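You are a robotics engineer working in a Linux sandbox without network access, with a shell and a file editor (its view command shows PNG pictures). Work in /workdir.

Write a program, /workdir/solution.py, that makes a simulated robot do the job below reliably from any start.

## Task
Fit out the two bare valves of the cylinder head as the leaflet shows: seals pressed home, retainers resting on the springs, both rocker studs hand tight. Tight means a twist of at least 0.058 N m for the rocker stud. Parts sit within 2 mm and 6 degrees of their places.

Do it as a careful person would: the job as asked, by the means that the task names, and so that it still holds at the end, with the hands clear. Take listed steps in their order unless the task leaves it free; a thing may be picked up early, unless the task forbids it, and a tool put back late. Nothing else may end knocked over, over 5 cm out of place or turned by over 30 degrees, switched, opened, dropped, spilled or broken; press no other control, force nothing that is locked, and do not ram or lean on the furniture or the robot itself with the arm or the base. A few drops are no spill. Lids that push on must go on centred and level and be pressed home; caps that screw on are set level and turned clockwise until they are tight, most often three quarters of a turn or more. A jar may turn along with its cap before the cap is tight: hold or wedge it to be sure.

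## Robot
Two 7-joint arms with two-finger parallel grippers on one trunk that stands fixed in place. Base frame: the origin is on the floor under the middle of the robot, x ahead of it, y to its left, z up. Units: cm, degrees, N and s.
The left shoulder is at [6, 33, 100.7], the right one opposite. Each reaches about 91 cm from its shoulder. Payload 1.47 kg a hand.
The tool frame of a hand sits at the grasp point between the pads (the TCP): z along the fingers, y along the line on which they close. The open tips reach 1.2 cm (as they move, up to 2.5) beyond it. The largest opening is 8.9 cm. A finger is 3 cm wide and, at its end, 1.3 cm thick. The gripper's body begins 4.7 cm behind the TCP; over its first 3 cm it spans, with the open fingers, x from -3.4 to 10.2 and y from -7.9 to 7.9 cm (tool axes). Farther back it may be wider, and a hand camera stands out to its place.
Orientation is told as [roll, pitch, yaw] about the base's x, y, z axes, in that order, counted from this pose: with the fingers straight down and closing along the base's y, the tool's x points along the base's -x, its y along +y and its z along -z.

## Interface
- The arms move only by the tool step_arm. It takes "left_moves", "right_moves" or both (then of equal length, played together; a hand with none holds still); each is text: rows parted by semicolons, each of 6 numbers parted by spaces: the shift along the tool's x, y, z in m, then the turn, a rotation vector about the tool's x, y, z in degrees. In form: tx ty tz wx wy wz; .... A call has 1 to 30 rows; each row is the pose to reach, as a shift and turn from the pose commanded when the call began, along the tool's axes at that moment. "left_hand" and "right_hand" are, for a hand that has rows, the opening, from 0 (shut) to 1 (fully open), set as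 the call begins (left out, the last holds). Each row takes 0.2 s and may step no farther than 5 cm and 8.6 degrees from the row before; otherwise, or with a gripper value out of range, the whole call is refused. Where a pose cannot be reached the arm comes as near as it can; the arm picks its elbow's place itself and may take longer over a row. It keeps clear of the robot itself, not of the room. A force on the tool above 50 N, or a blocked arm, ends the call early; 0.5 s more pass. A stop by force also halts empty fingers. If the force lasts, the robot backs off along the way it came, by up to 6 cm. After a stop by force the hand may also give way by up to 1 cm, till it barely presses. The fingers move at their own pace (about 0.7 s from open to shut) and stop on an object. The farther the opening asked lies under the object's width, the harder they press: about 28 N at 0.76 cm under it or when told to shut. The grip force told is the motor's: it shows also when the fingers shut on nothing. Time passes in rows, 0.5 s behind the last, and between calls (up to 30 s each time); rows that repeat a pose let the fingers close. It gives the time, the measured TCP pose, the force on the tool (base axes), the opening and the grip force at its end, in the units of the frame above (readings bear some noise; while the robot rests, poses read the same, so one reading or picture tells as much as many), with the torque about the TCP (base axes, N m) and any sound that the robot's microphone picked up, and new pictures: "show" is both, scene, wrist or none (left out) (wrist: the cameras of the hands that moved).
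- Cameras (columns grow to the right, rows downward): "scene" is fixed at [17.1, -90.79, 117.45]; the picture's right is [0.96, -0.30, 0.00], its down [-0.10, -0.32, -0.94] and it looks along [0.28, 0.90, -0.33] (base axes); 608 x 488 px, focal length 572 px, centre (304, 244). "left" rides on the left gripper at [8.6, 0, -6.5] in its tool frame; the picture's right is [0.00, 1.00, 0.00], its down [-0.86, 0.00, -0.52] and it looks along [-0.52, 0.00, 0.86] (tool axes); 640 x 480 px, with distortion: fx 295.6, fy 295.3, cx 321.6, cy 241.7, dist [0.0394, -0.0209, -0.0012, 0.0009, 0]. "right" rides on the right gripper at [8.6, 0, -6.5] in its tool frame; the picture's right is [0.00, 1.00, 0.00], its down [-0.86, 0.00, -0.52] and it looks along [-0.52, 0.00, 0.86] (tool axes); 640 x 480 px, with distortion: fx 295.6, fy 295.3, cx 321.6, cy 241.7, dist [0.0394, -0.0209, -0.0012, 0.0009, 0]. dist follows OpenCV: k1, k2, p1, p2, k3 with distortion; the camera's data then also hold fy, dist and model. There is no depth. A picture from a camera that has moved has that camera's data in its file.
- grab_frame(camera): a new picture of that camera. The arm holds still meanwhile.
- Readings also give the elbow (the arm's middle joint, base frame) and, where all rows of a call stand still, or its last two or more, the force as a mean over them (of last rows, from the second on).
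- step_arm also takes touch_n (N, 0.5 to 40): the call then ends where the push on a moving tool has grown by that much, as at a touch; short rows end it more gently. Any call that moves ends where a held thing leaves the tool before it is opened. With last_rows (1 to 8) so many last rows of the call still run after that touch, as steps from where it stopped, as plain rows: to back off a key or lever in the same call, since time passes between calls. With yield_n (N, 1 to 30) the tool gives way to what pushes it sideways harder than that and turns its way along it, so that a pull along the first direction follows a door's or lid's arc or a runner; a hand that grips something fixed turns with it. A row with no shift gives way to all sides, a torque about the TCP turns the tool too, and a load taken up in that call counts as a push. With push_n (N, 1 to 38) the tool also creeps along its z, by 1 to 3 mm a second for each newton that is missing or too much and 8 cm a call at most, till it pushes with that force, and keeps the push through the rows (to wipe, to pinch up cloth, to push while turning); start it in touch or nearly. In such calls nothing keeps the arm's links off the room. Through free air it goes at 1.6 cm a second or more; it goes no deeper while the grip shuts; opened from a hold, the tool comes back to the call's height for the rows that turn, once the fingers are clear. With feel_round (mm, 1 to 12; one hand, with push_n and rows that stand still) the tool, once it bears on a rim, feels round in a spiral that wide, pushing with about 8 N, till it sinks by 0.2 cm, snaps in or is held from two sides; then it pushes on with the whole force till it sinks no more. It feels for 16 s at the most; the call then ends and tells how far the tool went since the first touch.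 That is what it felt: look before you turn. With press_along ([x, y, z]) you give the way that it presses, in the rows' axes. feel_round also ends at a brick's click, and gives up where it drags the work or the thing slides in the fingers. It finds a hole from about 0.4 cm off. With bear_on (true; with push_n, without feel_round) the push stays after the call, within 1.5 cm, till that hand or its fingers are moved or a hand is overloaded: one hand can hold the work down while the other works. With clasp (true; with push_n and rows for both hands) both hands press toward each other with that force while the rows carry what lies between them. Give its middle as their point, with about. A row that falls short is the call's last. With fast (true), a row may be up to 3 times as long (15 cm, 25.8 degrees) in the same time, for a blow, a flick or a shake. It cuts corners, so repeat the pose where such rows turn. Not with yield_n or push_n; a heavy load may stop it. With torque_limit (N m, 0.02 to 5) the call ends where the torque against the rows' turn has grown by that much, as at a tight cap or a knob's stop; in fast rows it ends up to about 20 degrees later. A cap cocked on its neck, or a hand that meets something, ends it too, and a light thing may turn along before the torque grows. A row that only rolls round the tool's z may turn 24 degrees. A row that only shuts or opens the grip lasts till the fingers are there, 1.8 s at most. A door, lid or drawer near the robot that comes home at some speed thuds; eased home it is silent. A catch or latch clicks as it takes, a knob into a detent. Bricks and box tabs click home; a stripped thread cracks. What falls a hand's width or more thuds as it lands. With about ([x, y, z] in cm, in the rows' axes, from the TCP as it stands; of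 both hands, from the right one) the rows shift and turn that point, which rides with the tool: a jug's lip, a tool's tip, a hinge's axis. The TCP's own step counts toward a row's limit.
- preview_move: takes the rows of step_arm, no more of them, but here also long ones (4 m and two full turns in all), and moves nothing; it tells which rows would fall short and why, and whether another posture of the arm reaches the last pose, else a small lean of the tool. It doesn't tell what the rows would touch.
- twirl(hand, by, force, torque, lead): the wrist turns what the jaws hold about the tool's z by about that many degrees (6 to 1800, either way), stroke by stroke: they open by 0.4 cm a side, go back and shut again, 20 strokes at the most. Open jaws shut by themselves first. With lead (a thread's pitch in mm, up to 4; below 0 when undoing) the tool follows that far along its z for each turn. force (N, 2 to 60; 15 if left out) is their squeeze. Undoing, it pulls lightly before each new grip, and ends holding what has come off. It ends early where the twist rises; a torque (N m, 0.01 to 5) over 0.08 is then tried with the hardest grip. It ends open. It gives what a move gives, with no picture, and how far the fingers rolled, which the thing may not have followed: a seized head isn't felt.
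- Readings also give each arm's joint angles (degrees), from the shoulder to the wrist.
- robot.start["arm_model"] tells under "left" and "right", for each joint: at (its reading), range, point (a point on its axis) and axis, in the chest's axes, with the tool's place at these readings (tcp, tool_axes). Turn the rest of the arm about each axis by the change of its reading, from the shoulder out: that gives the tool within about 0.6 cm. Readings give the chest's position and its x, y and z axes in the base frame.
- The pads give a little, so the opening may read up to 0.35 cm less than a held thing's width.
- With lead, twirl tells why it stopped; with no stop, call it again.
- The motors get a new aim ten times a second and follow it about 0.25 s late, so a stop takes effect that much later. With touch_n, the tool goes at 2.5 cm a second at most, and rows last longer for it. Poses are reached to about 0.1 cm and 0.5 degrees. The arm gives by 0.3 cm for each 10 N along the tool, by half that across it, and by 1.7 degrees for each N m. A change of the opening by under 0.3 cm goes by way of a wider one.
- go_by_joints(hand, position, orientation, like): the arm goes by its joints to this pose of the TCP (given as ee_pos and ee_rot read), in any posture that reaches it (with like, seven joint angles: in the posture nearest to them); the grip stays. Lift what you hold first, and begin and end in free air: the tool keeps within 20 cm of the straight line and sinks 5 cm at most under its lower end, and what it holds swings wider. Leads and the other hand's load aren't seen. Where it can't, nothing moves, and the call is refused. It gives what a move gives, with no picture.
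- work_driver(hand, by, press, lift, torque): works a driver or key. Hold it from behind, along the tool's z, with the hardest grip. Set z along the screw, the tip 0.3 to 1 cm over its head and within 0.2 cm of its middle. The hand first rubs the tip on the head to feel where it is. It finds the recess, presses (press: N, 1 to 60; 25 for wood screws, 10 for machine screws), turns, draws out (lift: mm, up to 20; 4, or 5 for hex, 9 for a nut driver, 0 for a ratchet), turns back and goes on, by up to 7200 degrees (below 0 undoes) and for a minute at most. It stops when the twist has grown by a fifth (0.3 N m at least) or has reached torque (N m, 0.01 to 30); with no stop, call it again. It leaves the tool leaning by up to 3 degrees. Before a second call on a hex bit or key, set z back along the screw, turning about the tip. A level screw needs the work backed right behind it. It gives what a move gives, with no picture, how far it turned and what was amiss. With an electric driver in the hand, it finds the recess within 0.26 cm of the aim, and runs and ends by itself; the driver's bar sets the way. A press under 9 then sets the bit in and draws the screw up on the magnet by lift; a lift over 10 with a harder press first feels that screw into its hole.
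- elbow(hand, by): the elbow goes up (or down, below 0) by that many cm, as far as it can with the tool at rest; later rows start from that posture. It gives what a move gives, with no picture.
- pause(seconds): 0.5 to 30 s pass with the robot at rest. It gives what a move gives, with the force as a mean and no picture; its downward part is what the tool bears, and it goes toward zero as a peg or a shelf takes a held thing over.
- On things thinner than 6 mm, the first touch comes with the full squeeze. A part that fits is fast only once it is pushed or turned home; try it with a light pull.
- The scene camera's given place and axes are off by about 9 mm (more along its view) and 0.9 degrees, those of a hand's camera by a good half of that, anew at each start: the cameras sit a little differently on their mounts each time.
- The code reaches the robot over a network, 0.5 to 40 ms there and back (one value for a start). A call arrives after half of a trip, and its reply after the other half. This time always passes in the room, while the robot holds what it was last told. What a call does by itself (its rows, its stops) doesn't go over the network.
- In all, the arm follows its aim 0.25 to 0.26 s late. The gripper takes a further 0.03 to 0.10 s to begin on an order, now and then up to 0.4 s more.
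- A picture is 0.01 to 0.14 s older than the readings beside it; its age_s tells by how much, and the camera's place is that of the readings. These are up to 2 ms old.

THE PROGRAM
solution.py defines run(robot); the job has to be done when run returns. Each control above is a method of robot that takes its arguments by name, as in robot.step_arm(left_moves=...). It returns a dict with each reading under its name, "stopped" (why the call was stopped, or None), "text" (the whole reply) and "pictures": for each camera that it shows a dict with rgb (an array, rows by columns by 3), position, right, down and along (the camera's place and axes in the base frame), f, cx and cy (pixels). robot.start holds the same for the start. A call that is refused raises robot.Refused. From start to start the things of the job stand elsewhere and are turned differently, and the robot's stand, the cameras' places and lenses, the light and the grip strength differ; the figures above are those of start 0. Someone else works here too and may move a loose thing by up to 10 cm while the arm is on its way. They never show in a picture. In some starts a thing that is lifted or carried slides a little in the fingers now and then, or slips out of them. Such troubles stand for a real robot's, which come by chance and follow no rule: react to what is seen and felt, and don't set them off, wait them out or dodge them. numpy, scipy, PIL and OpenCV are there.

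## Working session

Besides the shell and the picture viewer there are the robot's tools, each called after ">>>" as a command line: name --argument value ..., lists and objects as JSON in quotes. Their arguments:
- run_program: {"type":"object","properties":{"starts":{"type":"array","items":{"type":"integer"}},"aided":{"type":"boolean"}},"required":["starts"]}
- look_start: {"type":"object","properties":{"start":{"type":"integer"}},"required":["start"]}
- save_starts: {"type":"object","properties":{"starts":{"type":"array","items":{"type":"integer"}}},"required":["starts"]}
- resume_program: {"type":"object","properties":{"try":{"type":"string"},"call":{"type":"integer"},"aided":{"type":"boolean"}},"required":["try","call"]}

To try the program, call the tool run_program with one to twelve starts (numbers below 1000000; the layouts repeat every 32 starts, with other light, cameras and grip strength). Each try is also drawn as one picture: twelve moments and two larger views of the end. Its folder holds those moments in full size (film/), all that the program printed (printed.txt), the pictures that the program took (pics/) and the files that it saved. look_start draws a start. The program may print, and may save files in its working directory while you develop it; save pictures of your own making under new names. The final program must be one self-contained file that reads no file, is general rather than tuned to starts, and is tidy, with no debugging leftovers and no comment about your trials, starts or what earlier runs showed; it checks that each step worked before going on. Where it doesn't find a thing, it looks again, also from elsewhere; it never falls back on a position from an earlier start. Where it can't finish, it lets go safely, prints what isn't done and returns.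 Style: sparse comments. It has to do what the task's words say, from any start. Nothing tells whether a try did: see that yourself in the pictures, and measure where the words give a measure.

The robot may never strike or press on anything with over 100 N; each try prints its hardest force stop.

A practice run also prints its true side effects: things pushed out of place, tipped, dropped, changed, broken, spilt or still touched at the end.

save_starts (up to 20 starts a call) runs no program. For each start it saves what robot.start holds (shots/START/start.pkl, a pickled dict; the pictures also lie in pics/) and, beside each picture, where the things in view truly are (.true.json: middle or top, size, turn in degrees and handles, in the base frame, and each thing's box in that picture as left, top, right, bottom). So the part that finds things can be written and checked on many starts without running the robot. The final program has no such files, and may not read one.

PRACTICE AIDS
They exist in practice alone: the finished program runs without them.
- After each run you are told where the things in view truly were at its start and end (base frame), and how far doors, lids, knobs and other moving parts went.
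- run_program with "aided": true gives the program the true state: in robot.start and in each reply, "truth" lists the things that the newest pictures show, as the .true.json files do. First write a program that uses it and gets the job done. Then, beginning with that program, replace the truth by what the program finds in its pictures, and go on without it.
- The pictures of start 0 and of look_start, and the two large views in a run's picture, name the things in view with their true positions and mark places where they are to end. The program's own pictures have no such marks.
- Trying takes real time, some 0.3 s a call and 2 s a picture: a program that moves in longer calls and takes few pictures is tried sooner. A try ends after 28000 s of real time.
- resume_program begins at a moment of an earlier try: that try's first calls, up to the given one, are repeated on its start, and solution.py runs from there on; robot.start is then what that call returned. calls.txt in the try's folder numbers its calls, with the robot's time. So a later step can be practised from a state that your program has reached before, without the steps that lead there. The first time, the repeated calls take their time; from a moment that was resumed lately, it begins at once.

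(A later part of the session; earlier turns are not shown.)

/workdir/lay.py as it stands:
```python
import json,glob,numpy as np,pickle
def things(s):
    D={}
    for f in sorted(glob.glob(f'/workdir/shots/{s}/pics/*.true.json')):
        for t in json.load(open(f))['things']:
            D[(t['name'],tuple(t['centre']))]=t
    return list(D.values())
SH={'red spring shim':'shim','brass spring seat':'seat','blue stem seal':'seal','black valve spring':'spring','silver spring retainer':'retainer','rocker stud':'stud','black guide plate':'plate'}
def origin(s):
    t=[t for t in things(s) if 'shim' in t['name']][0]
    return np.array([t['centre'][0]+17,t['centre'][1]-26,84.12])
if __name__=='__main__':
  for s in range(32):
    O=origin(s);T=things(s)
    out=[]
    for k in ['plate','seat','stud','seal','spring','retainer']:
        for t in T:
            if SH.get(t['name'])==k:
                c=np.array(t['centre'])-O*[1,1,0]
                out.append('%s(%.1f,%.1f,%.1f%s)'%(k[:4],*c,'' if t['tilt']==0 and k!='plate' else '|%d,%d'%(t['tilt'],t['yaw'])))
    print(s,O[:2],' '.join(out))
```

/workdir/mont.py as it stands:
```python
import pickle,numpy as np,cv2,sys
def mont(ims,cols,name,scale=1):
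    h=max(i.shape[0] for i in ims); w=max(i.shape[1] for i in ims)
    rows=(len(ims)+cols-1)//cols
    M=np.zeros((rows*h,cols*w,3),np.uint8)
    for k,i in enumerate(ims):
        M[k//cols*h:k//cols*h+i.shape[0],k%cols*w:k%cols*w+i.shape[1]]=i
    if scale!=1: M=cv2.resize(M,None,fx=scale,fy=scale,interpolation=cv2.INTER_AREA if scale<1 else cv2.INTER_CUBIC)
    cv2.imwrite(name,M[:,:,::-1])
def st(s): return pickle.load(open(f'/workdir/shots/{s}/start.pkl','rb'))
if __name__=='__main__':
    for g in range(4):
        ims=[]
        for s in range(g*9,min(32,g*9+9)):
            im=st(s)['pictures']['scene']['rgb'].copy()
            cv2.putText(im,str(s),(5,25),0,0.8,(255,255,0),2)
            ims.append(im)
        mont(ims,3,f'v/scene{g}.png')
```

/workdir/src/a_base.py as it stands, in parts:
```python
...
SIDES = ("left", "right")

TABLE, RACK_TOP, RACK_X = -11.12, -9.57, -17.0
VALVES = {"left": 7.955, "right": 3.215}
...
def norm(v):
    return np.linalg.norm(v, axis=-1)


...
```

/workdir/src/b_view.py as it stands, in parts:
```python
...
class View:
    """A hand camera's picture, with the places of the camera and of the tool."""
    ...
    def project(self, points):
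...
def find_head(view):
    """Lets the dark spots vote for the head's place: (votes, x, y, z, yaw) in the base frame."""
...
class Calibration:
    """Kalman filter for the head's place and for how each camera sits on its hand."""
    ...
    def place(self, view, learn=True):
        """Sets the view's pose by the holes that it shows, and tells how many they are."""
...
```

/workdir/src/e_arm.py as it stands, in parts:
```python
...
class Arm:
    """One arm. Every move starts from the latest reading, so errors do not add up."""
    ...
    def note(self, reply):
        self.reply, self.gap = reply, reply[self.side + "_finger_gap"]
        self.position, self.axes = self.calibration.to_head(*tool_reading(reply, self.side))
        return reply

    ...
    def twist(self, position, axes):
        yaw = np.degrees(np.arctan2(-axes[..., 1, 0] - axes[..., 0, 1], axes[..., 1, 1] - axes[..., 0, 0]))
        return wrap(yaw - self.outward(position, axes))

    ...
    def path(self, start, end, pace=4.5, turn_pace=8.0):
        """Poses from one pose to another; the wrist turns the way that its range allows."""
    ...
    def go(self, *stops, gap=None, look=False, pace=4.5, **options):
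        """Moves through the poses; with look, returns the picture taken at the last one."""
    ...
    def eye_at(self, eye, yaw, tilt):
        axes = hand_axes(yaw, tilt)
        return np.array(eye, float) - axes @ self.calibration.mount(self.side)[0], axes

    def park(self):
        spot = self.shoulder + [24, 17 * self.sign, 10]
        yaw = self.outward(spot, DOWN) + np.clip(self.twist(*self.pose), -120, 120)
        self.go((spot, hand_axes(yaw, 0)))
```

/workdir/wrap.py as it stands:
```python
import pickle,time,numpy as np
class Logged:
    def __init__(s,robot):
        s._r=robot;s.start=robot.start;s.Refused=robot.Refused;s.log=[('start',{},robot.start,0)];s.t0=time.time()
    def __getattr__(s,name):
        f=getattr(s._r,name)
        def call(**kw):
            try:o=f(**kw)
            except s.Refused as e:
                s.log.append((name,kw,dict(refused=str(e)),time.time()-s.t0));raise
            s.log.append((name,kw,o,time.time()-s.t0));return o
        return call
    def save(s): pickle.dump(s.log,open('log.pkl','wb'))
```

View /workdir/v/a.png

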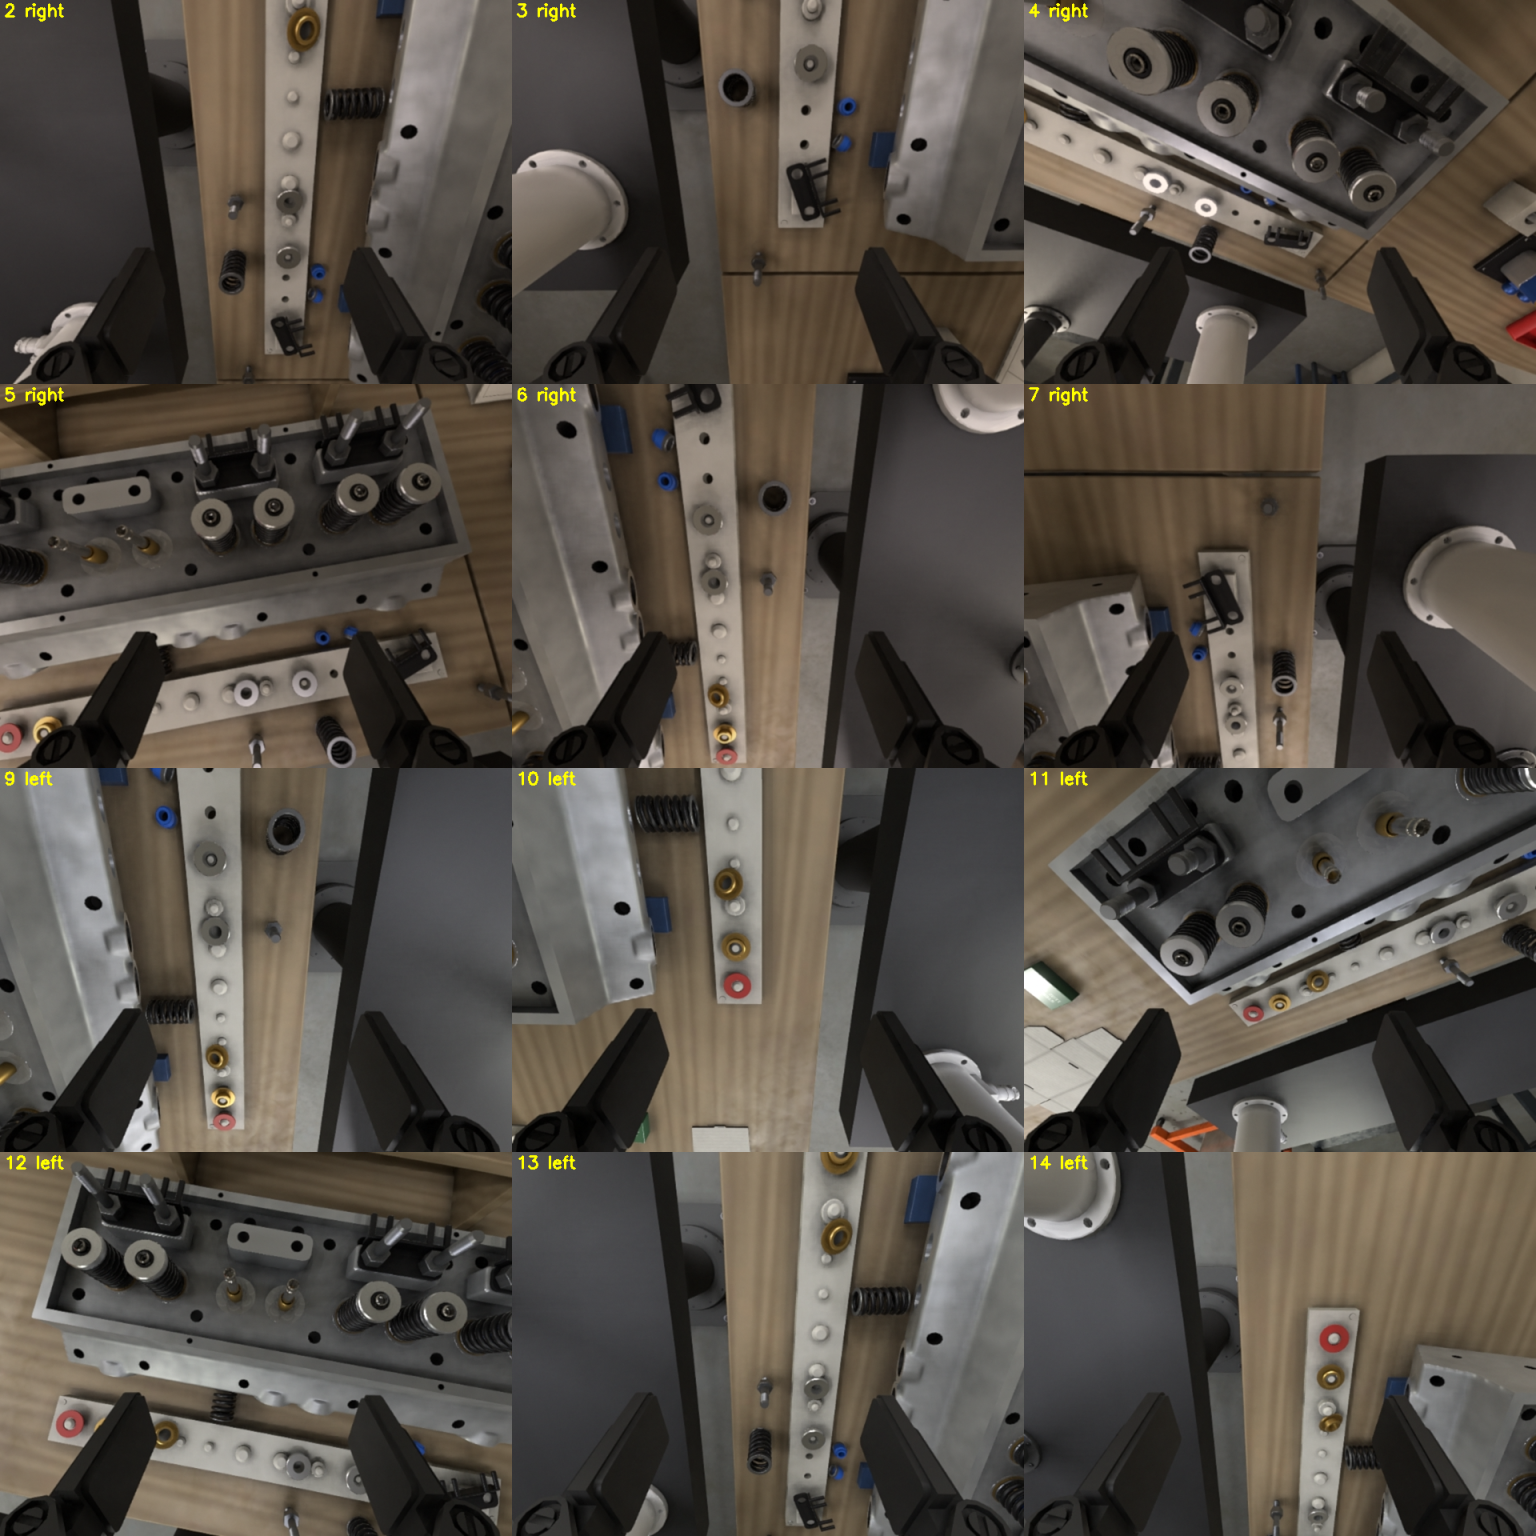

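```bash
cd /workdir; cat > solution.py <<'E'
import sys; sys.path.insert(0,'/workdir')
from wrap import Logged
exec(''.join(open('/workdir/src/'+f).read() for f in ('a_base.py','b_view.py','e_arm.py')))
def run(robot):
    robot=Logged(robot)
    try: job(robot)
    finally: robot.save()
def job(robot):
    V=[View(robot.start,k) for k in SIDES]
    F=[find_head(v) for v in V]
    cal=Calibration(max(F)[1:],V)
    for k in np.argsort([-f[0] for f in F]): cal.place(V[k])
    A={s:Arm(robot,s,cal) for s in SIDES}
    A['left'].park();H=[]
    for side in ('right','left'):
        a=A[side];s=a.sign;a.note(a.reply)
        P=[a.eye_at((-20,-6*s,15),90*s,12),a.eye_at((-20,15*s,15),90*s,12),a.eye_at((-6,9*s,21),130*s,35),a.eye_at((-6,5*s,21),230*s,35),
           a.eye_at((-23,12*s,15),-90*s,12),a.eye_at((-23,33*s,15),-90*s,12)]
        if a.twist(*a.pose)*s>0: P=P[::-1]
        for p in P:
            v=a.go(p,look=True);H.append(v.holes)
            if norm(a.position-p[0])>1: print('short',side,a.position-p[0])
        if side=='right': a.park()
    print(H,np.round(cal.state[:3],2))
E
```

```text
(no output)
```

>>> run_program --starts '[32,37,43,44,45,47,48,55,56,58,60,62]' --aided true

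```text
start 32: the program ran to its end; ended at 38 s after 14 calls; force stops 0; side effects: none; picture: runs/013_start32/film.png
truly, at the start (base frame, cm): brass spring seat middle [33.5, 7.2, 76.0], turned 90.0 degrees; black valve spring middle [28.2, 10.6, 75.5], turned -177.0 degrees; silver spring retainer middle [33.5, -18.9, 75.8], turned 90.0 degrees; brass spring seat middle [33.5, 2.6, 76.0], turned 90.0 degrees; black valve spring middle [25.8, -37.6, 75.5], turned -132.0 degrees; silver spring retainer middle [33.0, -25.2, 75.4], turned 93.0 degrees; red spring shim middle [33.5, 12.0, 75.7], turned 90.0 degrees; black guide plate middle [34.3, -36.4, 76.4], turned -95.0 degrees; blue stem seal middle [37.7, 2.0, 73.7], turned -147.0 degrees; rocker stud middle [24.4, 0.4, 75.9], turned 8.0 degrees; blue stem seal middle [29.1, -5.1, 73.7], turned 124.0 degrees; rocker stud middle [25.8, -10.2, 73.8], turned 89.0 degrees; valve gear leaflet middle [78.5, -13.2, 98.3], turned -90.0 degrees
truly, at the end (base frame, cm): brass spring seat middle [33.5, 7.2, 76.0], turned 90.0 degrees; black valve spring middle [28.2, 10.6, 75.5], turned -177.0 degrees; silver spring retainer middle [33.5, -18.9, 75.8], turned 90.0 degrees; brass spring seat middle [33.5, 2.6, 76.0], turned 90.0 degrees; black valve spring middle [25.8, -37.6, 75.5], turned -132.0 degrees; silver spring retainer middle [33.0, -25.2, 75.4], turned 93.0 degrees; red spring shim middle [33.5, 12.0, 75.7], turned 90.0 degrees; black guide plate middle [34.3, -36.4, 76.4], turned -95.0 degrees; blue stem seal middle [37.7, 2.0, 73.7], turned -147.0 degrees; rocker stud middle [24.4, 0.4, 75.9], turned 8.0 degrees; blue stem seal middle [29.1, -5.1, 73.7], turned 124.0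 degrees; rocker stud middle [25.8, -10.2, 73.8], turned 89.0 degrees; white mailer right inner wall middle [37.5, 41.6, 73.1], turned to -0.0 degrees (shut 90.0, open 0.0); white mailer right wall top middle [37.5, 45.0, 73.1], turned to -0.0 degrees (shut 90.0, open 0.0); yellow nut driver middle [54.5, -62.0, 80.4], turned -90.0 degrees; green stem seal box middle [52.5, 37.5, 73.9], turned -95.0 degrees
truly, parts that move: white mailer right front ear turns from 90 (shut) to 0 (open) degrees: -0 at the start, -0 to -0 on the way, -0 at the end; white mailer right outer wall turns from 90 (shut) to 0 (open) degrees: -0 at the start, -0 to -0 on the way, -0 at the end; white mailer right wall top turns from 90 (shut) to 0 (open) degrees: -0 at the start, -0 to -0 on the way, -0 at the end; white mailer front wall turns from 90 (shut) to 0 (open) degrees: 0 at the start, 0 to 0 on the way, 0 at the end; white mailer right inner wall turns from 90 (shut) to 0 (open) degrees: -0 at the start, -0 to -0 on the way, -0 at the end
[4, 2, 14, 14, 3, 3, 3, 2, 15, 13, 2, 1] [ 50.48 -13.99  84.31]

start 37: the program ran to its end; ended at 44 s after 15 calls; force stops 0; side effects: none; picture: runs/013_start37/film.png
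truly, at the start (base frame, cm): brass spring seat middle [43.5, 27.2, 76.0], turned 90.0 degrees; black valve spring middle [50.3, 33.1, 75.5], turned -59.0 degrees; silver spring retainer middle [43.5, 1.1, 75.8], turned 90.0 degrees; brass spring seat middle [42.7, 20.5, 75.6], turned 85.0 degrees; black valve spring middle [35.4, -9.4, 74.5], turned 93.0 degrees; silver spring retainer middle [43.5, -3.5, 75.8], turned 90.0 degrees; red spring shim middle [43.5, 32.0, 75.7], turned 90.0 degrees; black guide plate middle [44.7, -16.3, 76.4], turned -91.0 degrees; blue stem seal middle [51.4, 6.6, 73.7], turned -85.0 degrees; rocker stud middle [35.0, -1.8, 75.9], turned -3.0 degrees; blue stem seal middle [37.3, 5.9, 73.7], turned -103.0 degrees; rocker stud middle [36.0, -18.0, 75.9], turned -62.0 degrees
truly, at the end (base frame, cm): brass spring seat middle [43.5, 27.2, 76.0], turned 90.0 degrees; black valve spring middle [50.3, 33.1, 75.5], turned -59.0 degrees; silver spring retainer middle [43.5, 1.1, 75.8], turned 90.0 degrees; brass spring seat middle [42.7, 20.5, 75.6], turned 85.0 degrees; black valve spring middle [35.4, -9.4, 74.5], turned 93.0 degrees; silver spring retainer middle [43.5, -3.5, 75.8], turned 90.0 degrees; red spring shim middle [43.5, 32.0, 75.7], turned 90.0 degrees; black guide plate middle [44.7, -16.3, 76.4], turned -91.0 degrees; blue stem seal middle [51.4, 6.6, 73.7], turned -85.0 degrees; rocker stud middle [35.0, -1.8, 75.9], turned -3.0 degrees; blue stem seal middle [37.3, 5.9, 73.7], turned -103.0 degrees; rocker stud middle [36.0, -18.0, 75.9], turned -62.0 degrees; black cover nut middle [57.5, -53.4, 82.7], turned -90.0 degrees; black cover nut middle [55.8, -62.3, 82.7], turned -90.0 degrees; gold pump cover middle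 [57.5, -57.9, 81.4], turned -90.0 degrees; black cover nut middle [59.3, -62.3, 82.7], turned -90.0 degrees
truly, parts that move: white mailer right inner wall turns from 90 (shut) to 0 (open) degrees: -0 at the start, -0 to -0 on the way, -0 at the end; white mailer right wall top turns from 90 (shut) to 0 (open) degrees: -0 at the start, -0 to -0 on the way, -0 at the end; white mailer right front ear turns from 90 (shut) to 0 (open) degrees: -0 at the start, -0 to -0 on the way, -0 at the end
[2, 2, 14, 14, 2, 3, 1, 2, 12, 14, 2, 4] [60.49  6.08 84.26]

start 43: the program ran to its end; ended at 37 s after 14 calls; force stops 0; side effects: none; picture: runs/013_start43/film.png
truly, at the start (base frame, cm): brass spring seat middle [38.5, 12.2, 76.0], turned 90.0 degrees; black valve spring middle [29.6, -15.6, 75.5], turned 123.0 degrees; silver spring retainer middle [38.5, -13.9, 75.8], turned 89.0 degrees; brass spring seat middle [38.5, 7.6, 76.0], turned 90.0 degrees; black valve spring middle [29.6, -32.5, 75.5], turned -6.0 degrees; silver spring retainer middle [38.5, -18.5, 75.8], turned 90.0 degrees; red spring shim middle [38.5, 17.0, 75.7], turned 90.0 degrees; black guide plate middle [39.6, -31.0, 76.4], turned -69.0 degrees; blue stem seal middle [30.9, 0.2, 73.7], turned 142.0 degrees; rocker stud middle [30.8, 1.7, 73.8], turned 104.0 degrees; blue stem seal middle [28.6, 16.3, 73.7], turned -151.0 degrees; rocker stud middle [42.3, -23.8, 75.9], turned 160.0 degrees; valve gear leaflet middle [83.7, -9.1, 98.3], turned -88.0 degrees; white mailer right inner wall middle [42.5, 46.6, 73.1], turned to -0.0 degrees (shut 90.0, open 0.0); green stem seal box middle [57.5, 42.5, 73.9], turned -95.0 degrees; white mailer right wall top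 middle [42.5, 50.0, 73.1], turned to -0.0 degrees (shut 90.0, open 0.0)
truly, at the end (base frame, cm): brass spring seat middle [38.5, 12.2, 76.0], turned 90.0 degrees; black valve spring middle [29.6, -15.6, 75.5], turned 123.0 degrees; silver spring retainer middle [38.5, -13.9, 75.8], turned 89.0 degrees; brass spring seat middle [38.5, 7.6, 76.0], turned 90.0 degrees; black valve spring middle [29.6, -32.5, 75.5], turned -6.0 degrees; silver spring retainer middle [38.5, -18.5, 75.8], turned 90.0 degrees; red spring shim middle [38.5, 17.0, 75.7], turned 90.0 degrees; black guide plate middle [39.6, -31.0, 76.4], turned -69.0 degrees; blue stem seal middle [30.9, 0.2, 73.7], turned 142.0 degrees; rocker stud middle [30.8, 1.7, 73.8], turned 104.0 degrees; blue stem seal middle [28.6, 16.3, 73.7], turned -151.0 degrees; rocker stud middle [42.3, -23.8, 75.9], turned 160.0 degrees; white mailer right inner wall middle [42.5, 46.6, 73.1], turned to -0.0 degrees (shut 90.0, open 0.0); green stem seal box middle [57.5, 42.5, 73.9], turned -95.0 degrees; black cover nut middle [52.5, -68.4, 82.7], turned -90.0 degrees; yellow nut driver middle [59.5, -57.0, 80.4], turned -90.0 degrees
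truly, parts that move: white mailer right inner wall turns from 90 (shut) to 0 (open) degrees: -0 at the start, -0 to -0 on the way, -0 at the end; white mailer right wall top turns from 90 (shut) to 0 (open) degrees: -0 at the start, -0 to -0 on the way, -0 at the end; white mailer right front ear turns from 90 (shut) to 0 (open) degrees: -0 at the start, -0 to -0 on the way, -0 at the end; white mailer right outer wall turns from 90 (shut) to 0 (open) degrees: -0 at the start, -0 to -0 on the way, -0 at the end
[4, 2, 14, 13, 2, 3, 1, 2, 15, 13, 2, 1] [55.5  -9.   84.21]

start 44: the program ran to its end; ended at 37 s after 14 calls; force stops 0; side effects: none; picture: runs/013_start44/film.png
truly, at the start (base frame, cm): brass spring seat middle [38.5, 22.2, 76.0], turned 90.0 degrees; black valve spring middle [31.3, 26.5, 75.5], turned 57.0 degrees; silver spring retainer middle [38.5, -3.9, 75.8], turned 90.0 degrees; brass spring seat middle [38.5, 11.8, 75.5], turned 112.0 degrees; black valve spring middle [31.9, 7.2, 75.5], turned 49.0 degrees; silver spring retainer middle [37.9, -10.4, 75.1], turned 88.0 degrees; red spring shim middle [38.5, 27.0, 75.7], turned 90.0 degrees; black guide plate middle [39.3, -22.2, 76.4], turned -90.0 degrees; blue stem seal middle [46.1, 0.2, 73.7], turned 123.0 degrees; rocker stud middle [45.4, 2.0, 73.8], turned 89.0 degrees; blue stem seal middle [44.1, -17.2, 73.7], turned -87.0 degrees; rocker stud middle [39.3, -30.4, 75.9], turned 138.0 degrees
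truly, at the end (base frame, cm): brass spring seat middle [38.5, 22.2, 76.0], turned 90.0 degrees; black valve spring middle [31.3, 26.5, 75.5], turned 57.0 degrees; silver spring retainer middle [38.5, -3.9, 75.8], turned 90.0 degrees; brass spring seat middle [38.5, 11.8, 75.5], turned 112.0 degrees; black valve spring middle [31.9, 7.2, 75.5], turned 49.0 degrees; silver spring retainer middle [37.9, -10.4, 75.1], turned 88.0 degrees; red spring shim middle [38.5, 27.0, 75.7], turned 90.0 degrees; black guide plate middle [39.3, -22.2, 76.4], turned -90.0 degrees; blue stem seal middle [46.1, 0.2, 73.7], turned 123.0 degrees; rocker stud middle [45.4, 2.0, 73.8], turned 89.0 degrees; blue stem seal middle [44.1, -17.2, 73.7], turned -87.0 degrees; rocker stud middle [39.3, -30.4, 75.9], turned 138.0 degrees; white mailer right inner wall middle [42.5, 56.6, 73.1], turned to -0.0 degrees (shut 90.0, open 0.0); black cover nut middle [52.5, -58.4, 82.7], turned -90.0 degrees; black cover nut middle [50.8, -67.3, 82.7], turned -90.0 degrees; gold pump cover middle [52.5, -62.9, 81.4], turned -90.0 degrees
truly, parts that move: white mailer right inner wall turns from 90 (shut) to 0 (open) degrees: -0 at the start, -0 to -0 on the way, -0 at the end; white mailer right front ear turns from 90 (shut) to 0 (open) degrees: -0 at the start, -0 to -0 on the way, -0 at the end; white mailer right wall top turns from 90 (shut) to 0 (open) degrees: -0 at the start, -0 to -0 on the way, -0 at the end; white mailer right outer wall turns from 90 (shut) to 0 (open) degrees: -0 at the start, -0 to -0 on the way, -0 at the end
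[3, 2, 14, 13, 2, 2, 2, 2, 15, 13, 3, 3] [55.47  1.   84.23]

start 45: the program ran to its end; ended at 37 s after 14 calls; force stops 0; side effects: none; picture: runs/013_start45/film.png
truly, at the start (base frame, cm): brass spring seat middle [48.5, 12.2, 76.0], turned 90.0 degrees; black valve spring middle [41.6, -2.3, 75.5], turned -120.0 degrees; silver spring retainer middle [48.5, -13.9, 75.8], turned 90.0 degrees; brass spring seat middle [48.5, 7.6, 76.0], turned 90.0 degrees; black valve spring middle [41.9, 3.2, 75.5], turned 68.0 degrees; silver spring retainer middle [48.5, -18.5, 75.8], turned 90.0 degrees; red spring shim middle [48.5, 17.0, 75.7], turned 90.0 degrees; black guide plate middle [49.3, -32.4, 76.4], turned -80.0 degrees; blue stem seal middle [47.0, -6.9, 75.3], turned -179.0 degrees; rocker stud middle [40.6, -17.0, 75.9], turned 44.0 degrees; blue stem seal middle [53.5, -4.2, 73.7], turned -174.0 degrees; rocker stud middle [55.3, -8.3, 73.8], turned 103.0 degrees
truly, at the end (base frame, cm): brass spring seat middle [48.5, 12.2, 76.0], turned 90.0 degrees; black valve spring middle [41.6, -2.3, 75.5], turned -120.0 degrees; silver spring retainer middle [48.5, -13.9, 75.8], turned 90.0 degrees; brass spring seat middle [48.5, 7.6, 76.0], turned 90.0 degrees; black valve spring middle [41.9, 3.2, 75.5], turned 68.0 degrees; silver spring retainer middle [48.5, -18.5, 75.8], turned 90.0 degrees; red spring shim middle [48.5, 17.0, 75.7], turned 90.0 degrees; black guide plate middle [49.3, -32.4, 76.4], turned -80.0 degrees; blue stem seal middle [47.0, -6.9, 75.3], turned -179.0 degrees; rocker stud middle [40.6, -17.0, 75.9], turned 44.0 degrees; blue stem seal middle [53.5, -4.2, 73.7], turned -174.0 degrees; rocker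 stud middle [55.3, -8.3, 73.8], turned 103.0 degrees; white mailer right inner wall middle [52.5, 46.6, 73.1], turned to -0.0 degrees (shut 90.0, open 0.0); white mailer right wall top middle [52.5, 50.0, 73.1], turned to -0.0 degrees (shut 90.0, open 0.0); green stem seal box middle [67.5, 42.5, 73.9], turned -95.0 degrees; white mailer right front ear middle [44.3, 54.8, 73.1], turned to -0.0 degrees (shut 90.0, open 0.0)
truly, parts that move: white mailer right front ear turns from 90 (shut) to 0 (open) degrees: -0 at the start, -0 to -0 on the way, -0 at the end; white mailer front wall turns from 90 (shut) to 0 (open) degrees: 0 at the start, 0 to 0 on the way, 0 at the end; white mailer right wall top turns from 90 (shut) to 0 (open) degrees: -0 at the start, -0 to -0 on the way, -0 at the end; white mailer right outer wall turns from 90 (shut) to 0 (open) degrees: -0 at the start, -0 to -0 on the way, -0 at the end; white mailer right inner wall turns from 90 (shut) to 0 (open) degrees: -0 at the start, -0 to -0 on the way, -0 at the end
[3, 2, 14, 14, 2, 1, 2, 2, 15, 13, 2, 1] [65.54 -8.91 84.09]

start 47: the program ran to its end; ended at 37 s after 14 calls; force stops 0; side effects: none; picture: runs/013_start47/film.png
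truly, at the start (base frame, cm): brass spring seat middle [38.5, 12.2, 76.0], turned 90.0 degrees; black valve spring middle [29.5, -23.0, 75.5], turned -78.0 degrees; silver spring retainer middle [38.7, -11.9, 75.1], turned 90.0 degrees; brass spring seat middle [39.3, 4.0, 75.3], turned 91.0 degrees; black valve spring middle [43.2, -24.5, 75.5], turned 68.0 degrees; silver spring retainer middle [38.5, -18.5, 75.8], turned 90.0 degrees; red spring shim middle [38.5, 17.0, 75.7], turned 90.0 degrees; black guide plate middle [39.3, -32.2, 76.4], turned -90.0 degrees; blue stem seal middle [29.7, 10.9, 73.7], turned 124.0 degrees; rocker stud middle [31.5, -14.9, 75.9], turned 140.0 degrees; blue stem seal middle [47.7, -1.5, 74.1], turned -66.0 degrees; rocker stud middle [43.7, -12.3, 75.9], turned -117.0 degrees
truly, at the end (base frame, cm): brass spring seat middle [38.5, 12.2, 76.0], turned 90.0 degrees; black valve spring middle [29.5, -23.0, 75.5], turned -78.0 degrees; silver spring retainer middle [38.7, -11.9, 75.1], turned 90.0 degrees; brass spring seat middle [39.3, 4.0, 75.3], turned 91.0 degrees; black valve spring middle [43.2, -24.5, 75.5], turned 68.0 degrees; silver spring retainer middle [38.5, -18.5, 75.8], turned 90.0 degrees; red spring shim middle [38.5, 17.0, 75.7], turned 90.0 degrees; black guide plate middle [39.3, -32.2, 76.4], turned -90.0 degrees; blue stem seal middle [29.7, 10.9, 73.7], turned 124.0 degrees; rocker stud middle [31.5, -14.9, 75.9], turned 140.0 degrees; blue stem seal middle [47.7, -1.5, 74.1], turned -66.0 degrees; rocker stud middle [43.7, -12.3, 75.9], turned -117.0 degrees; green stem seal box middle [57.5, 42.5, 73.9], turned -95.0 degrees; black cover nut middle [52.5, -68.4, 82.7], turned -90.0 degrees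; yellow nut driver middle [59.5, -57.0, 80.4], turned -90.0 degrees; gold pump cover middle [52.5, -73.0, 81.4], turned -90.0 degrees
truly, parts that move: white mailer right front ear turns from 90 (shut) to 0 (open) degrees: -0 at the start, -0 to -0 on the way, -0 at the end; white mailer right wall top turns from 90 (shut) to 0 (open) degrees: -0 at the start, -0 to -0 on the way, -0 at the end; white mailer right outer wall turns from 90 (shut) to 0 (open) degrees: -0 at the start, -0 to -0 on the way, -0 at the end; white mailer right inner wall turns from 90 (shut) to 0 (open) degrees: -0 at the start, -0 to -0 on the way, -0 at the end
[3, 2, 14, 13, 2, 2, 1, 2, 15, 13, 2, 1] [55.46 -9.01 84.38]

start 48: the program ran to its end; ended at 37 s after 14 calls; force stops 0; side effects: none; picture: runs/013_start48/film.png
truly, at the start (base frame, cm): brass spring seat middle [53.7, 0.7, 75.3], turned 83.0 degrees; black valve spring middle [60.6, -35.7, 75.5], turned -49.0 degrees; silver spring retainer middle [53.3, -12.2, 75.4], turned 85.0 degrees; brass spring seat middle [53.5, 7.6, 76.0], turned 90.0 degrees; black valve spring middle [59.2, -21.5, 75.5], turned 93.0 degrees; silver spring retainer middle [53.5, -18.5, 75.8], turned 90.0 degrees; red spring shim middle [53.5, 17.0, 75.7], turned 90.0 degrees; black guide plate middle [54.3, -32.2, 76.4], turned -90.0 degrees; blue stem seal middle [62.5, 17.6, 73.7], turned 86.0 degrees; rocker stud middle [54.5, -40.4, 75.9], turned 107.0 degrees; blue stem seal middle [47.2, 15.1, 73.7], turned -40.0 degrees; rocker stud middle [47.7, 8.5, 75.9], turned -100.0 degrees
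truly, at the end (base frame, cm): brass spring seat middle [53.7, 0.7, 75.3], turned 83.0 degrees; black valve spring middle [60.6, -35.7, 75.5], turned -49.0 degrees; silver spring retainer middle [53.3, -12.2, 75.4], turned 85.0 degrees; brass spring seat middle [53.5, 7.6, 76.0], turned 90.0 degrees; black valve spring middle [59.2, -21.5, 75.5], turned 93.0 degrees; silver spring retainer middle [53.5, -18.5, 75.8], turned 90.0 degrees; red spring shim middle [53.5, 17.0, 75.7], turned 90.0 degrees; black guide plate middle [54.3, -32.2, 76.4], turned -90.0 degrees; blue stem seal middle [62.5, 17.6, 73.7], turned 86.0 degrees; rocker stud middle [54.5, -40.4, 75.9], turned 107.0 degrees; blue stem seal middle [47.2, 15.1, 73.7], turned -40.0 degrees; rocker stud middle [47.7, 8.5, 75.9], turned -100.0 degrees; white mailer right inner wall middle [57.5, 46.6, 73.1], turned to -0.0 degrees (shut 90.0, open 0.0); white mailer right wall top middle [57.5, 50.0, 73.1], turned to -0.0 degrees (shut 90.0, open 0.0); green stem seal box middle [72.5, 42.5, 73.9], turned -95.0 degrees; white mailer right outer wall middle [57.5, 53.5, 73.1], turned to -0.0 degrees (shut 90.0, open 0.0)
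truly, parts that move: white mailer right front ear turns from 90 (shut) to 0 (open) degrees: -0 at the start, -0 to -0 on the way, -0 at the end; white mailer front wall turns from 90 (shut) to 0 (open) degrees: 0 at the start, 0 to 0 on the way, 0 at the end; white mailer right inner wall turns from 90 (shut) to 0 (open) degrees: -0 at the start, -0 to -0 on the way, -0 at the end; white mailer right wall top turns from 90 (shut) to 0 (open) degrees: -0 at the start, -0 to -0 on the way, -0 at the end; white mailer right outer wall turns from 90 (shut) to 0 (open) degrees: -0 at the start, -0 to -0 on the way, -0 at the end
[2, 2, 12, 14, 2, 1, 1, 2, 15, 13, 2, 2] [70.49 -8.92 84.2 ]

start 55: the program ran to its end; ended at 36 s after 14 calls; force stops 0; side effects: none; picture: runs/013_start55/film.png
truly, at the start (base frame, cm): brass spring seat middle [48.5, 27.2, 76.0], turned 90.0 degrees; black valve spring middle [39.3, 8.1, 75.5], turned 69.0 degrees; silver spring retainer middle [48.5, 1.1, 75.8], turned 90.0 degrees; brass spring seat middle [48.5, 22.6, 76.0], turned 90.0 degrees; black valve spring middle [42.6, -10.2, 75.5], turned -156.0 degrees; silver spring retainer middle [48.5, -3.5, 75.8], turned 90.0 degrees; red spring shim middle [48.5, 32.0, 75.7], turned 90.0 degrees; black guide plate middle [49.2, -16.8, 76.4], turned -80.0 degrees; blue stem seal middle [52.3, 7.8, 73.9], turned -89.0 degrees; rocker stud middle [41.5, 13.2, 73.8], turned 79.0 degrees; blue stem seal middle [38.6, 21.7, 73.7], turned 136.0 degrees; rocker stud middle [41.3, -20.6, 75.9], turned 12.0 degrees; white mailer right inner wall middle [52.5, 61.6, 73.1], turned to -0.0 degrees (shut 90.0, open 0.0); white mailer right wall top middle [52.5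, 65.0, 73.1], turned to -0.0 degrees (shut 90.0, open 0.0); white mailer right front ear middle [44.3, 69.7, 73.1], turned to -0.0 degrees (shut 90.0, open 0.0)
truly, at the end (base frame, cm): brass spring seat middle [48.5, 27.2, 76.0], turned 90.0 degrees; black valve spring middle [39.3, 8.1, 75.5], turned 69.0 degrees; silver spring retainer middle [48.5, 1.1, 75.8], turned 90.0 degrees; brass spring seat middle [48.5, 22.6, 76.0], turned 90.0 degrees; black valve spring middle [42.6, -10.2, 75.5], turned -156.0 degrees; silver spring retainer middle [48.5, -3.5, 75.8], turned 90.0 degrees; red spring shim middle [48.5, 32.0, 75.7], turned 90.0 degrees; black guide plate middle [49.2, -16.8, 76.4], turned -80.0 degrees; blue stem seal middle [52.3, 7.8, 73.9], turned -89.0 degrees; rocker stud middle [41.5, 13.2, 73.8], turned 79.0 degrees; blue stem seal middle [38.6, 21.7, 73.7], turned 136.0 degrees; rocker stud middle [41.3, -20.6, 75.9], turned 12.0 degrees; black cover nut middle [62.5, -53.4, 82.7], turned -90.0 degrees; black cover nut middle [60.7, -62.3, 82.7], turned -90.0 degrees; gold pump cover middle [62.5, -58.0, 81.4], turned -90.0 degrees
truly, parts that move: white mailer right inner wall turns from 90 (shut) to 0 (open) degrees: -0 at the start, -0 to -0 on the way, -0 at the end; white mailer right wall top turns from 90 (shut) to 0 (open) degrees: -0 at the start, -0 to -0 on the way, -0 at the end; white mailer right front ear turns from 90 (shut) to 0 (open) degrees: -0 at the start, -0 to -0 on the way, -0 at the end
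[4, 2, 14, 13, 2, 1, 1, 2, 13, 15, 2, 1] [65.45  6.01 84.15]

start 56: the program ran to its end; ended at 37 s after 14 calls; force stops 0; side effects: none; picture: runs/013_start56/film.png
truly, at the start (base frame, cm): brass spring seat middle [43.5, 27.2, 76.0], turned 90.0 degrees; black valve spring middle [38.1, 16.2, 75.5], turned -119.0 degrees; silver spring retainer middle [43.5, 1.1, 75.8], turned 90.0 degrees; brass spring seat middle [43.5, 22.6, 76.0], turned 90.0 degrees; black valve spring middle [38.1, -10.3, 75.5], turned -51.0 degrees; silver spring retainer middle [43.9, -9.1, 75.1], turned 83.0 degrees; red spring shim middle [43.5, 32.0, 75.7], turned 90.0 degrees; black guide plate middle [44.4, -17.8, 76.4], turned -92.0 degrees; blue stem seal middle [38.4, 9.6, 73.7], turned -136.0 degrees; rocker stud middle [40.7, -24.1, 75.9], turned -101.0 degrees; blue stem seal middle [51.4, -2.6, 73.7], turned -118.0 degrees; rocker stud middle [47.3, 15.3, 75.9], turned -50.0 degrees; valve gear leaflet middle [88.9, 6.0, 98.3], turned -90.0 degrees
truly, at the end (base frame, cm): brass spring seat middle [43.5, 27.2, 76.0], turned 90.0 degrees; black valve spring middle [38.1, 16.2, 75.5], turned -119.0 degrees; silver spring retainer middle [43.5, 1.1, 75.8], turned 90.0 degrees; brass spring seat middle [43.5, 22.6, 76.0], turned 90.0 degrees; black valve spring middle [38.1, -10.3, 75.5], turned -51.0 degrees; silver spring retainer middle [43.9, -9.1, 75.1], turned 83.0 degrees; red spring shim middle [43.5, 32.0, 75.7], turned 90.0 degrees; black guide plate middle [44.4, -17.8, 76.4], turned -92.0 degrees; blue stem seal middle [38.4, 9.6, 73.7], turned -136.0 degrees; rocker stud middle [40.7, -24.1, 75.9], turned -101.0 degrees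; blue stem seal middle [51.4, -2.6, 73.7], turned -118.0 degrees; rocker stud middle [47.3, 15.3, 75.9], turned -50.0 degrees; black cover nut middle [57.5, -53.4, 82.7], turned -90.0 degrees; green stem seal box middle [62.5, 57.5, 73.9], turned -95.0 degrees; black cover nut middle [55.7, -62.3, 82.7], turned -90.0 degrees; gold pump cover middle [57.5, -58.0, 81.4], turned -90.0 degrees
truly, parts that move: white mailer right inner wall turns from 90 (shut) to 0 (open) degrees: -0 at the start, -0 to -0 on the way, -0 at the end; white mailer right front ear turns from 90 (shut) to 0 (open) degrees: -0 at the start, -0 to -0 on the way, -0 at the end; white mailer right wall top turns from 90 (shut) to 0 (open) degrees: -0 at the start, -0 to -0 on the way, -0 at the end
[3, 2, 12, 13, 2, 3, 2, 2, 15, 13, 2, 1] [60.49  5.99 84.43]

start 58: the program ran to its end; ended at 38 s after 14 calls; force stops 0; side effects: none; picture: runs/013_start58/film.png
truly, at the start (base frame, cm): brass spring seat middle [43.5, 7.2, 76.0], turned 90.0 degrees; black valve spring middle [36.9, -1.2, 75.5], turned 101.0 degrees; silver spring retainer middle [43.6, -17.2, 75.4], turned 87.0 degrees; brass spring seat middle [43.6, 0.0, 75.7], turned 87.0 degrees; black valve spring middle [50.1, 14.4, 75.5], turned 3.0 degrees; silver spring retainer middle [43.5, -23.5, 75.8], turned 90.0 degrees; red spring shim middle [43.5, 12.0, 75.7], turned 90.0 degrees; black guide plate middle [44.3, -37.2, 76.4], turned -90.0 degrees; blue stem seal middle [38.8, -10.7, 73.7], turned -82.0 degrees; rocker stud middle [35.3, -28.5, 75.9], turned 157.0 degrees; blue stem seal middle [52.6, -11.9, 73.9], turned -69.0 degrees; rocker stud middle [48.2, -13.4, 75.9], turned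 92.0 degrees
truly, at the end (base frame, cm): brass spring seat middle [43.5, 7.2, 76.0], turned 90.0 degrees; black valve spring middle [36.9, -1.2, 75.5], turned 101.0 degrees; silver spring retainer middle [43.6, -17.2, 75.4], turned 87.0 degrees; brass spring seat middle [43.6, 0.0, 75.7], turned 87.0 degrees; black valve spring middle [50.1, 14.4, 75.5], turned 3.0 degrees; silver spring retainer middle [43.5, -23.5, 75.8], turned 90.0 degrees; red spring shim middle [43.5, 12.0, 75.7], turned 90.0 degrees; black guide plate middle [44.3, -37.2, 76.4], turned -90.0 degrees; blue stem seal middle [38.8, -10.7, 73.7], turned -82.0 degrees; rocker stud middle [35.3, -28.5, 75.9], turned 157.0 degrees; blue stem seal middle [52.6, -11.9, 73.9], turned -69.0 degrees; rocker stud middle [48.2, -13.4, 75.9], turned 92.0 degrees; white mailer right inner wall middle [47.5, 41.6, 73.1], turned to -0.0 degrees (shut 90.0, open 0.0); white mailer right wall top middle [47.5, 45.0, 73.1], turned to -0.0 degrees (shut 90.0, open 0.0); green stem seal box middle [62.5, 37.5, 73.9], turned -95.0 degrees; white mailer right front ear middle [39.3, 49.8, 73.1], turned to -0.0 degrees (shut 90.0, open 0.0)
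truly, parts that move: white mailer right front ear turns from 90 (shut) to 0 (open) degrees: -0 at the start, -0 to -0 on the way, -0 at the end; white mailer front wall turns from 90 (shut) to 0 (open) degrees: 0 at the start, 0 to 0 on the way, 0 at the end; white mailer right outer wall turns from 90 (shut) to 0 (open) degrees: -0 at the start, -0 to -0 on the way, -0 at the end; white mailer right wall top turns from 90 (shut) to 0 (open) degrees: -0 at the start, -0 to -0 on the way, -0 at the end; white mailer right inner wall turns from 90 (shut) to 0 (open) degrees: -0 at the start, -0 to -0 on the way, -0 at the end
[1, 2, 14, 13, 2, 3, 1, 3, 15, 13, 2, 1] [ 60.49 -13.99  84.16]

start 60: the program ran to its end; ended at 37 s after 14 calls; force stops 0; side effects: none; picture: runs/013_start60/film.png
truly, at the start (base frame, cm): brass spring seat middle [38.5, 17.2, 76.0], turned 90.0 degrees; black valve spring middle [38.6, -18.5, 77.1], turned 82.0 degrees; silver spring retainer middle [38.8, -7.2, 75.4], turned 93.0 degrees; brass spring seat middle [38.5, 12.6, 76.0], turned 90.0 degrees; black valve spring middle [32.2, 18.0, 75.5], turned 156.0 degrees; silver spring retainer middle [38.5, -13.5, 75.8], turned 90.0 degrees; red spring shim middle [38.5, 22.0, 75.7], turned 90.0 degrees; black guide plate middle [39.7, -27.8, 76.4], turned -89.0 degrees; blue stem seal middle [28.6, 11.1, 73.7], turned 163.0 degrees; rocker stud middle [32.8, -26.1, 75.9], turned -60.0 degrees; blue stem seal middle [29.0, 22.9, 73.7], turned 52.0 degrees; rocker stud middle [29.6, -5.8, 75.9], turned -37.0 degrees
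truly, at the end (base frame, cm): brass spring seat middle [38.5, 17.2, 76.0], turned 90.0 degrees; black valve spring middle [38.6, -18.5, 77.1], turned 82.0 degrees; silver spring retainer middle [38.8, -7.2, 75.4], turned 93.0 degrees; brass spring seat middle [38.5, 12.6, 76.0], turned 90.0 degrees; black valve spring middle [32.2, 18.0, 75.5], turned 156.0 degrees; silver spring retainer middle [38.5, -13.5, 75.8], turned 90.0 degrees; red spring shim middle [38.5, 22.0, 75.7], turned 90.0 degrees; black guide plate middle [39.7, -27.8, 76.4], turned -89.0 degrees; blue stem seal middle [28.6, 11.1, 73.7], turned 163.0 degrees; rocker stud middle [32.8, -26.1, 75.9], turned -60.0 degrees; blue stem seal middle [29.0, 22.9, 73.7], turned 52.0 degrees; rocker stud middle [29.6, -5.8, 75.9], turned -37.0 degrees; white mailer right inner wall middle [42.5, 51.6, 73.1], turned to -0.0 degrees (shut 90.0, open 0.0); white mailer right wall top middle [42.5, 55.0, 73.1], turned to -0.0 degrees (shut 90.0, open 0.0); black cover nut middle [52.5, -63.4, 82.7], turned -90.0 degrees; green stem seal box middle [57.5, 47.5, 73.9], turned -95.0 degrees
truly, parts that move: white mailer right front ear turns from 90 (shut) to 0 (open) degrees: -0 at the start, -0 to -0 on the way, -0 at the end; white mailer right inner wall turns from 90 (shut) to 0 (open) degrees: -0 at the start, -0 to -0 on the way, -0 at the end; white mailer right wall top turns from 90 (shut) to 0 (open) degrees: -0 at the start, -0 to -0 on the way, -0 at the end; white mailer right outer wall turns from 90 (shut) to 0 (open) degrees: -0 at the start, -0 to -0 on the way, -0 at the end
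[3, 2, 12, 14, 2, 1, 1, 2, 15, 12, 2, 1] [55.48 -3.98 84.  ]

start 62: the program ran to its end; ended at 36 s after 14 calls; force stops 0; side effects: none; picture: runs/013_start62/film.png
truly, at the start (base frame, cm): brass spring seat middle [53.5, 17.2, 76.0], turned 90.0 degrees; black valve spring middle [45.2, 1.7, 75.5], turned -111.0 degrees; silver spring retainer middle [53.5, -8.9, 75.8], turned 90.0 degrees; brass spring seat middle [53.6, 6.3, 75.3], turned 102.0 degrees; black valve spring middle [45.7, 11.5, 75.5], turned 49.0 degrees; silver spring retainer middle [53.5, -13.5, 75.8], turned 90.0 degrees; red spring shim middle [53.5, 22.0, 75.7], turned 90.0 degrees; black guide plate middle [54.3, -27.2, 76.4], turned -90.0 degrees; blue stem seal middle [53.6, -18.2, 75.3], turned -47.0 degrees; rocker stud middle [47.7, -4.9, 75.9], turned -133.0 degrees; blue stem seal middle [61.4, 3.6, 73.7], turned -140.0 degrees; rocker stud middle [58.3, -12.6, 75.9], turned -9.0 degrees
truly, at the end (base frame, cm): brass spring seat middle [53.5, 17.2, 76.0], turned 90.0 degrees; black valve spring middle [45.2, 1.7, 75.5], turned -111.0 degrees; silver spring retainer middle [53.5, -8.9, 75.8], turned 90.0 degrees; brass spring seat middle [53.6, 6.3, 75.3], turned 102.0 degrees; black valve spring middle [45.7, 11.5, 75.5], turned 49.0 degrees; silver spring retainer middle [53.5, -13.5, 75.8], turned 90.0 degrees; red spring shim middle [53.5, 22.0, 75.7], turned 90.0 degrees; black guide plate middle [54.3, -27.2, 76.4], turned -90.0 degrees; blue stem seal middle [53.6, -18.2, 75.3], turned -47.0 degrees; rocker stud middle [47.7, -4.9, 75.9], turned -133.0 degrees; blue stem seal middle [61.4, 3.6, 73.7], turned -140.0 degrees; rocker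 stud middle [58.3, -12.6, 75.9], turned -9.0 degrees; green stem seal box middle [72.5, 47.5, 73.9], turned -95.0 degrees
truly, parts that move: white mailer right front ear turns from 90 (shut) to 0 (open) degrees: -0 at the start, -0 to -0 on the way, -0 at the end; white mailer right inner wall turns from 90 (shut) to 0 (open) degrees: -0 at the start, -0 to -0 on the way, -0 at the end; white mailer right wall top turns from 90 (shut) to 0 (open) degrees: -0 at the start, -0 to -0 on the way, -0 at the end; white mailer right outer wall turns from 90 (shut) to 0 (open) degrees: -0 at the start, -0 to -0 on the way, -0 at the end
[4, 3, 14, 13, 1, 1, 2, 2, 15, 13, 2, 1] [70.49 -4.01 84.16]
```

```bash
cd /workdir
sed -i 's/TABLE, RACK_TOP, RACK_X = -11.12, -9.57, -17.0/TABLE, RACK_TOP, RACK_X = -11.2, -9.6, -17.0/' src/a_base.py; sed -i 's/84.12/84.2/' lay.py
cat > build.py <<'E'
import glob
def source(upto='z'):
    return ''.join(open(f).read() for f in sorted(glob.glob('/workdir/src/*.py')) if f.split('/')[-1][0]<=upto).rstrip()+'\n'
def load(upto='z'):
    import importlib.util,sys
    open('/workdir/main.py','w').write(source(upto))
    import main
    return main
if __name__=='__main__': open('/workdir/main.py','w').write(source())
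E
cat > data.py <<'E'
import pickle,glob,numpy as np,build
from lay import things,origin,SH
M=build.load()
def survey(d):
    L=pickle.load(open(d+'/log.pkl','rb'));st=L[0][2]
    V=[M.View(st,k) for k in M.SIDES]
    s=int(d.split('start')[1])%32
    cal=M.Calibration(np.r_[origin(s)+[.3,-.3,.2],0],V)
    for v in V[::-1]: cal.place(v)
    W=[]
    for n,kw,o,t in L[1:]:
        for k in o.get('pictures',{}):
            v=M.View(o,k);cal.place(v);W.append(v)
    for v in W: v.holes=cal.place(v,learn=False)
    T=[(SH[t['name']],np.array(t['centre'])-origin(s),t['tilt'],t['yaw']) for t in things(s) if t['name'] in SH]
    return cal,W,T,s
D=sorted(glob.glob('/workdir/runs/013*'))+sorted(glob.glob('/workdir/runs/012*'))
E
cat > t2.py <<'E'
from data import *
from mont import mont
import cv2
rows={k:[] for k in ('stud','seal','retainer','spring','seat')}
for d in D:
    cal,W,T,s=survey(d)
    for k,c,tilt,yaw in T:
        if k in rows:
            best=[]
            for v in W:
                p=v.project(c);dist=np.linalg.norm(c-v.eye)
                if 40<p[0]<600 and 40<p[1]<440 and v.eye[0]<-15: best.append((dist,v,p))
            best.sort(key=lambda b:b[0])
            for dist,v,p in best[:2] if (tilt>0 or k=='stud') else []:
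                x,y=np.round(p).astype(int);im=cv2.resize(v.rgb[y-40:y+40,x-40:x+40],None,fx=2,fy=2,interpolation=cv2.INTER_CUBIC)
                cv2.putText(im,'%d t%d'%(s,tilt),(2,12),0,.45,(255,255,0),1);rows[k].append(im)
mont(rows['stud'][:30]+rows['seal']+rows['retainer'][:14]+rows['spring']+rows['seat'][:8],11,'v/a.png')
E
python3 t2.py
```

```text
(no output)
```

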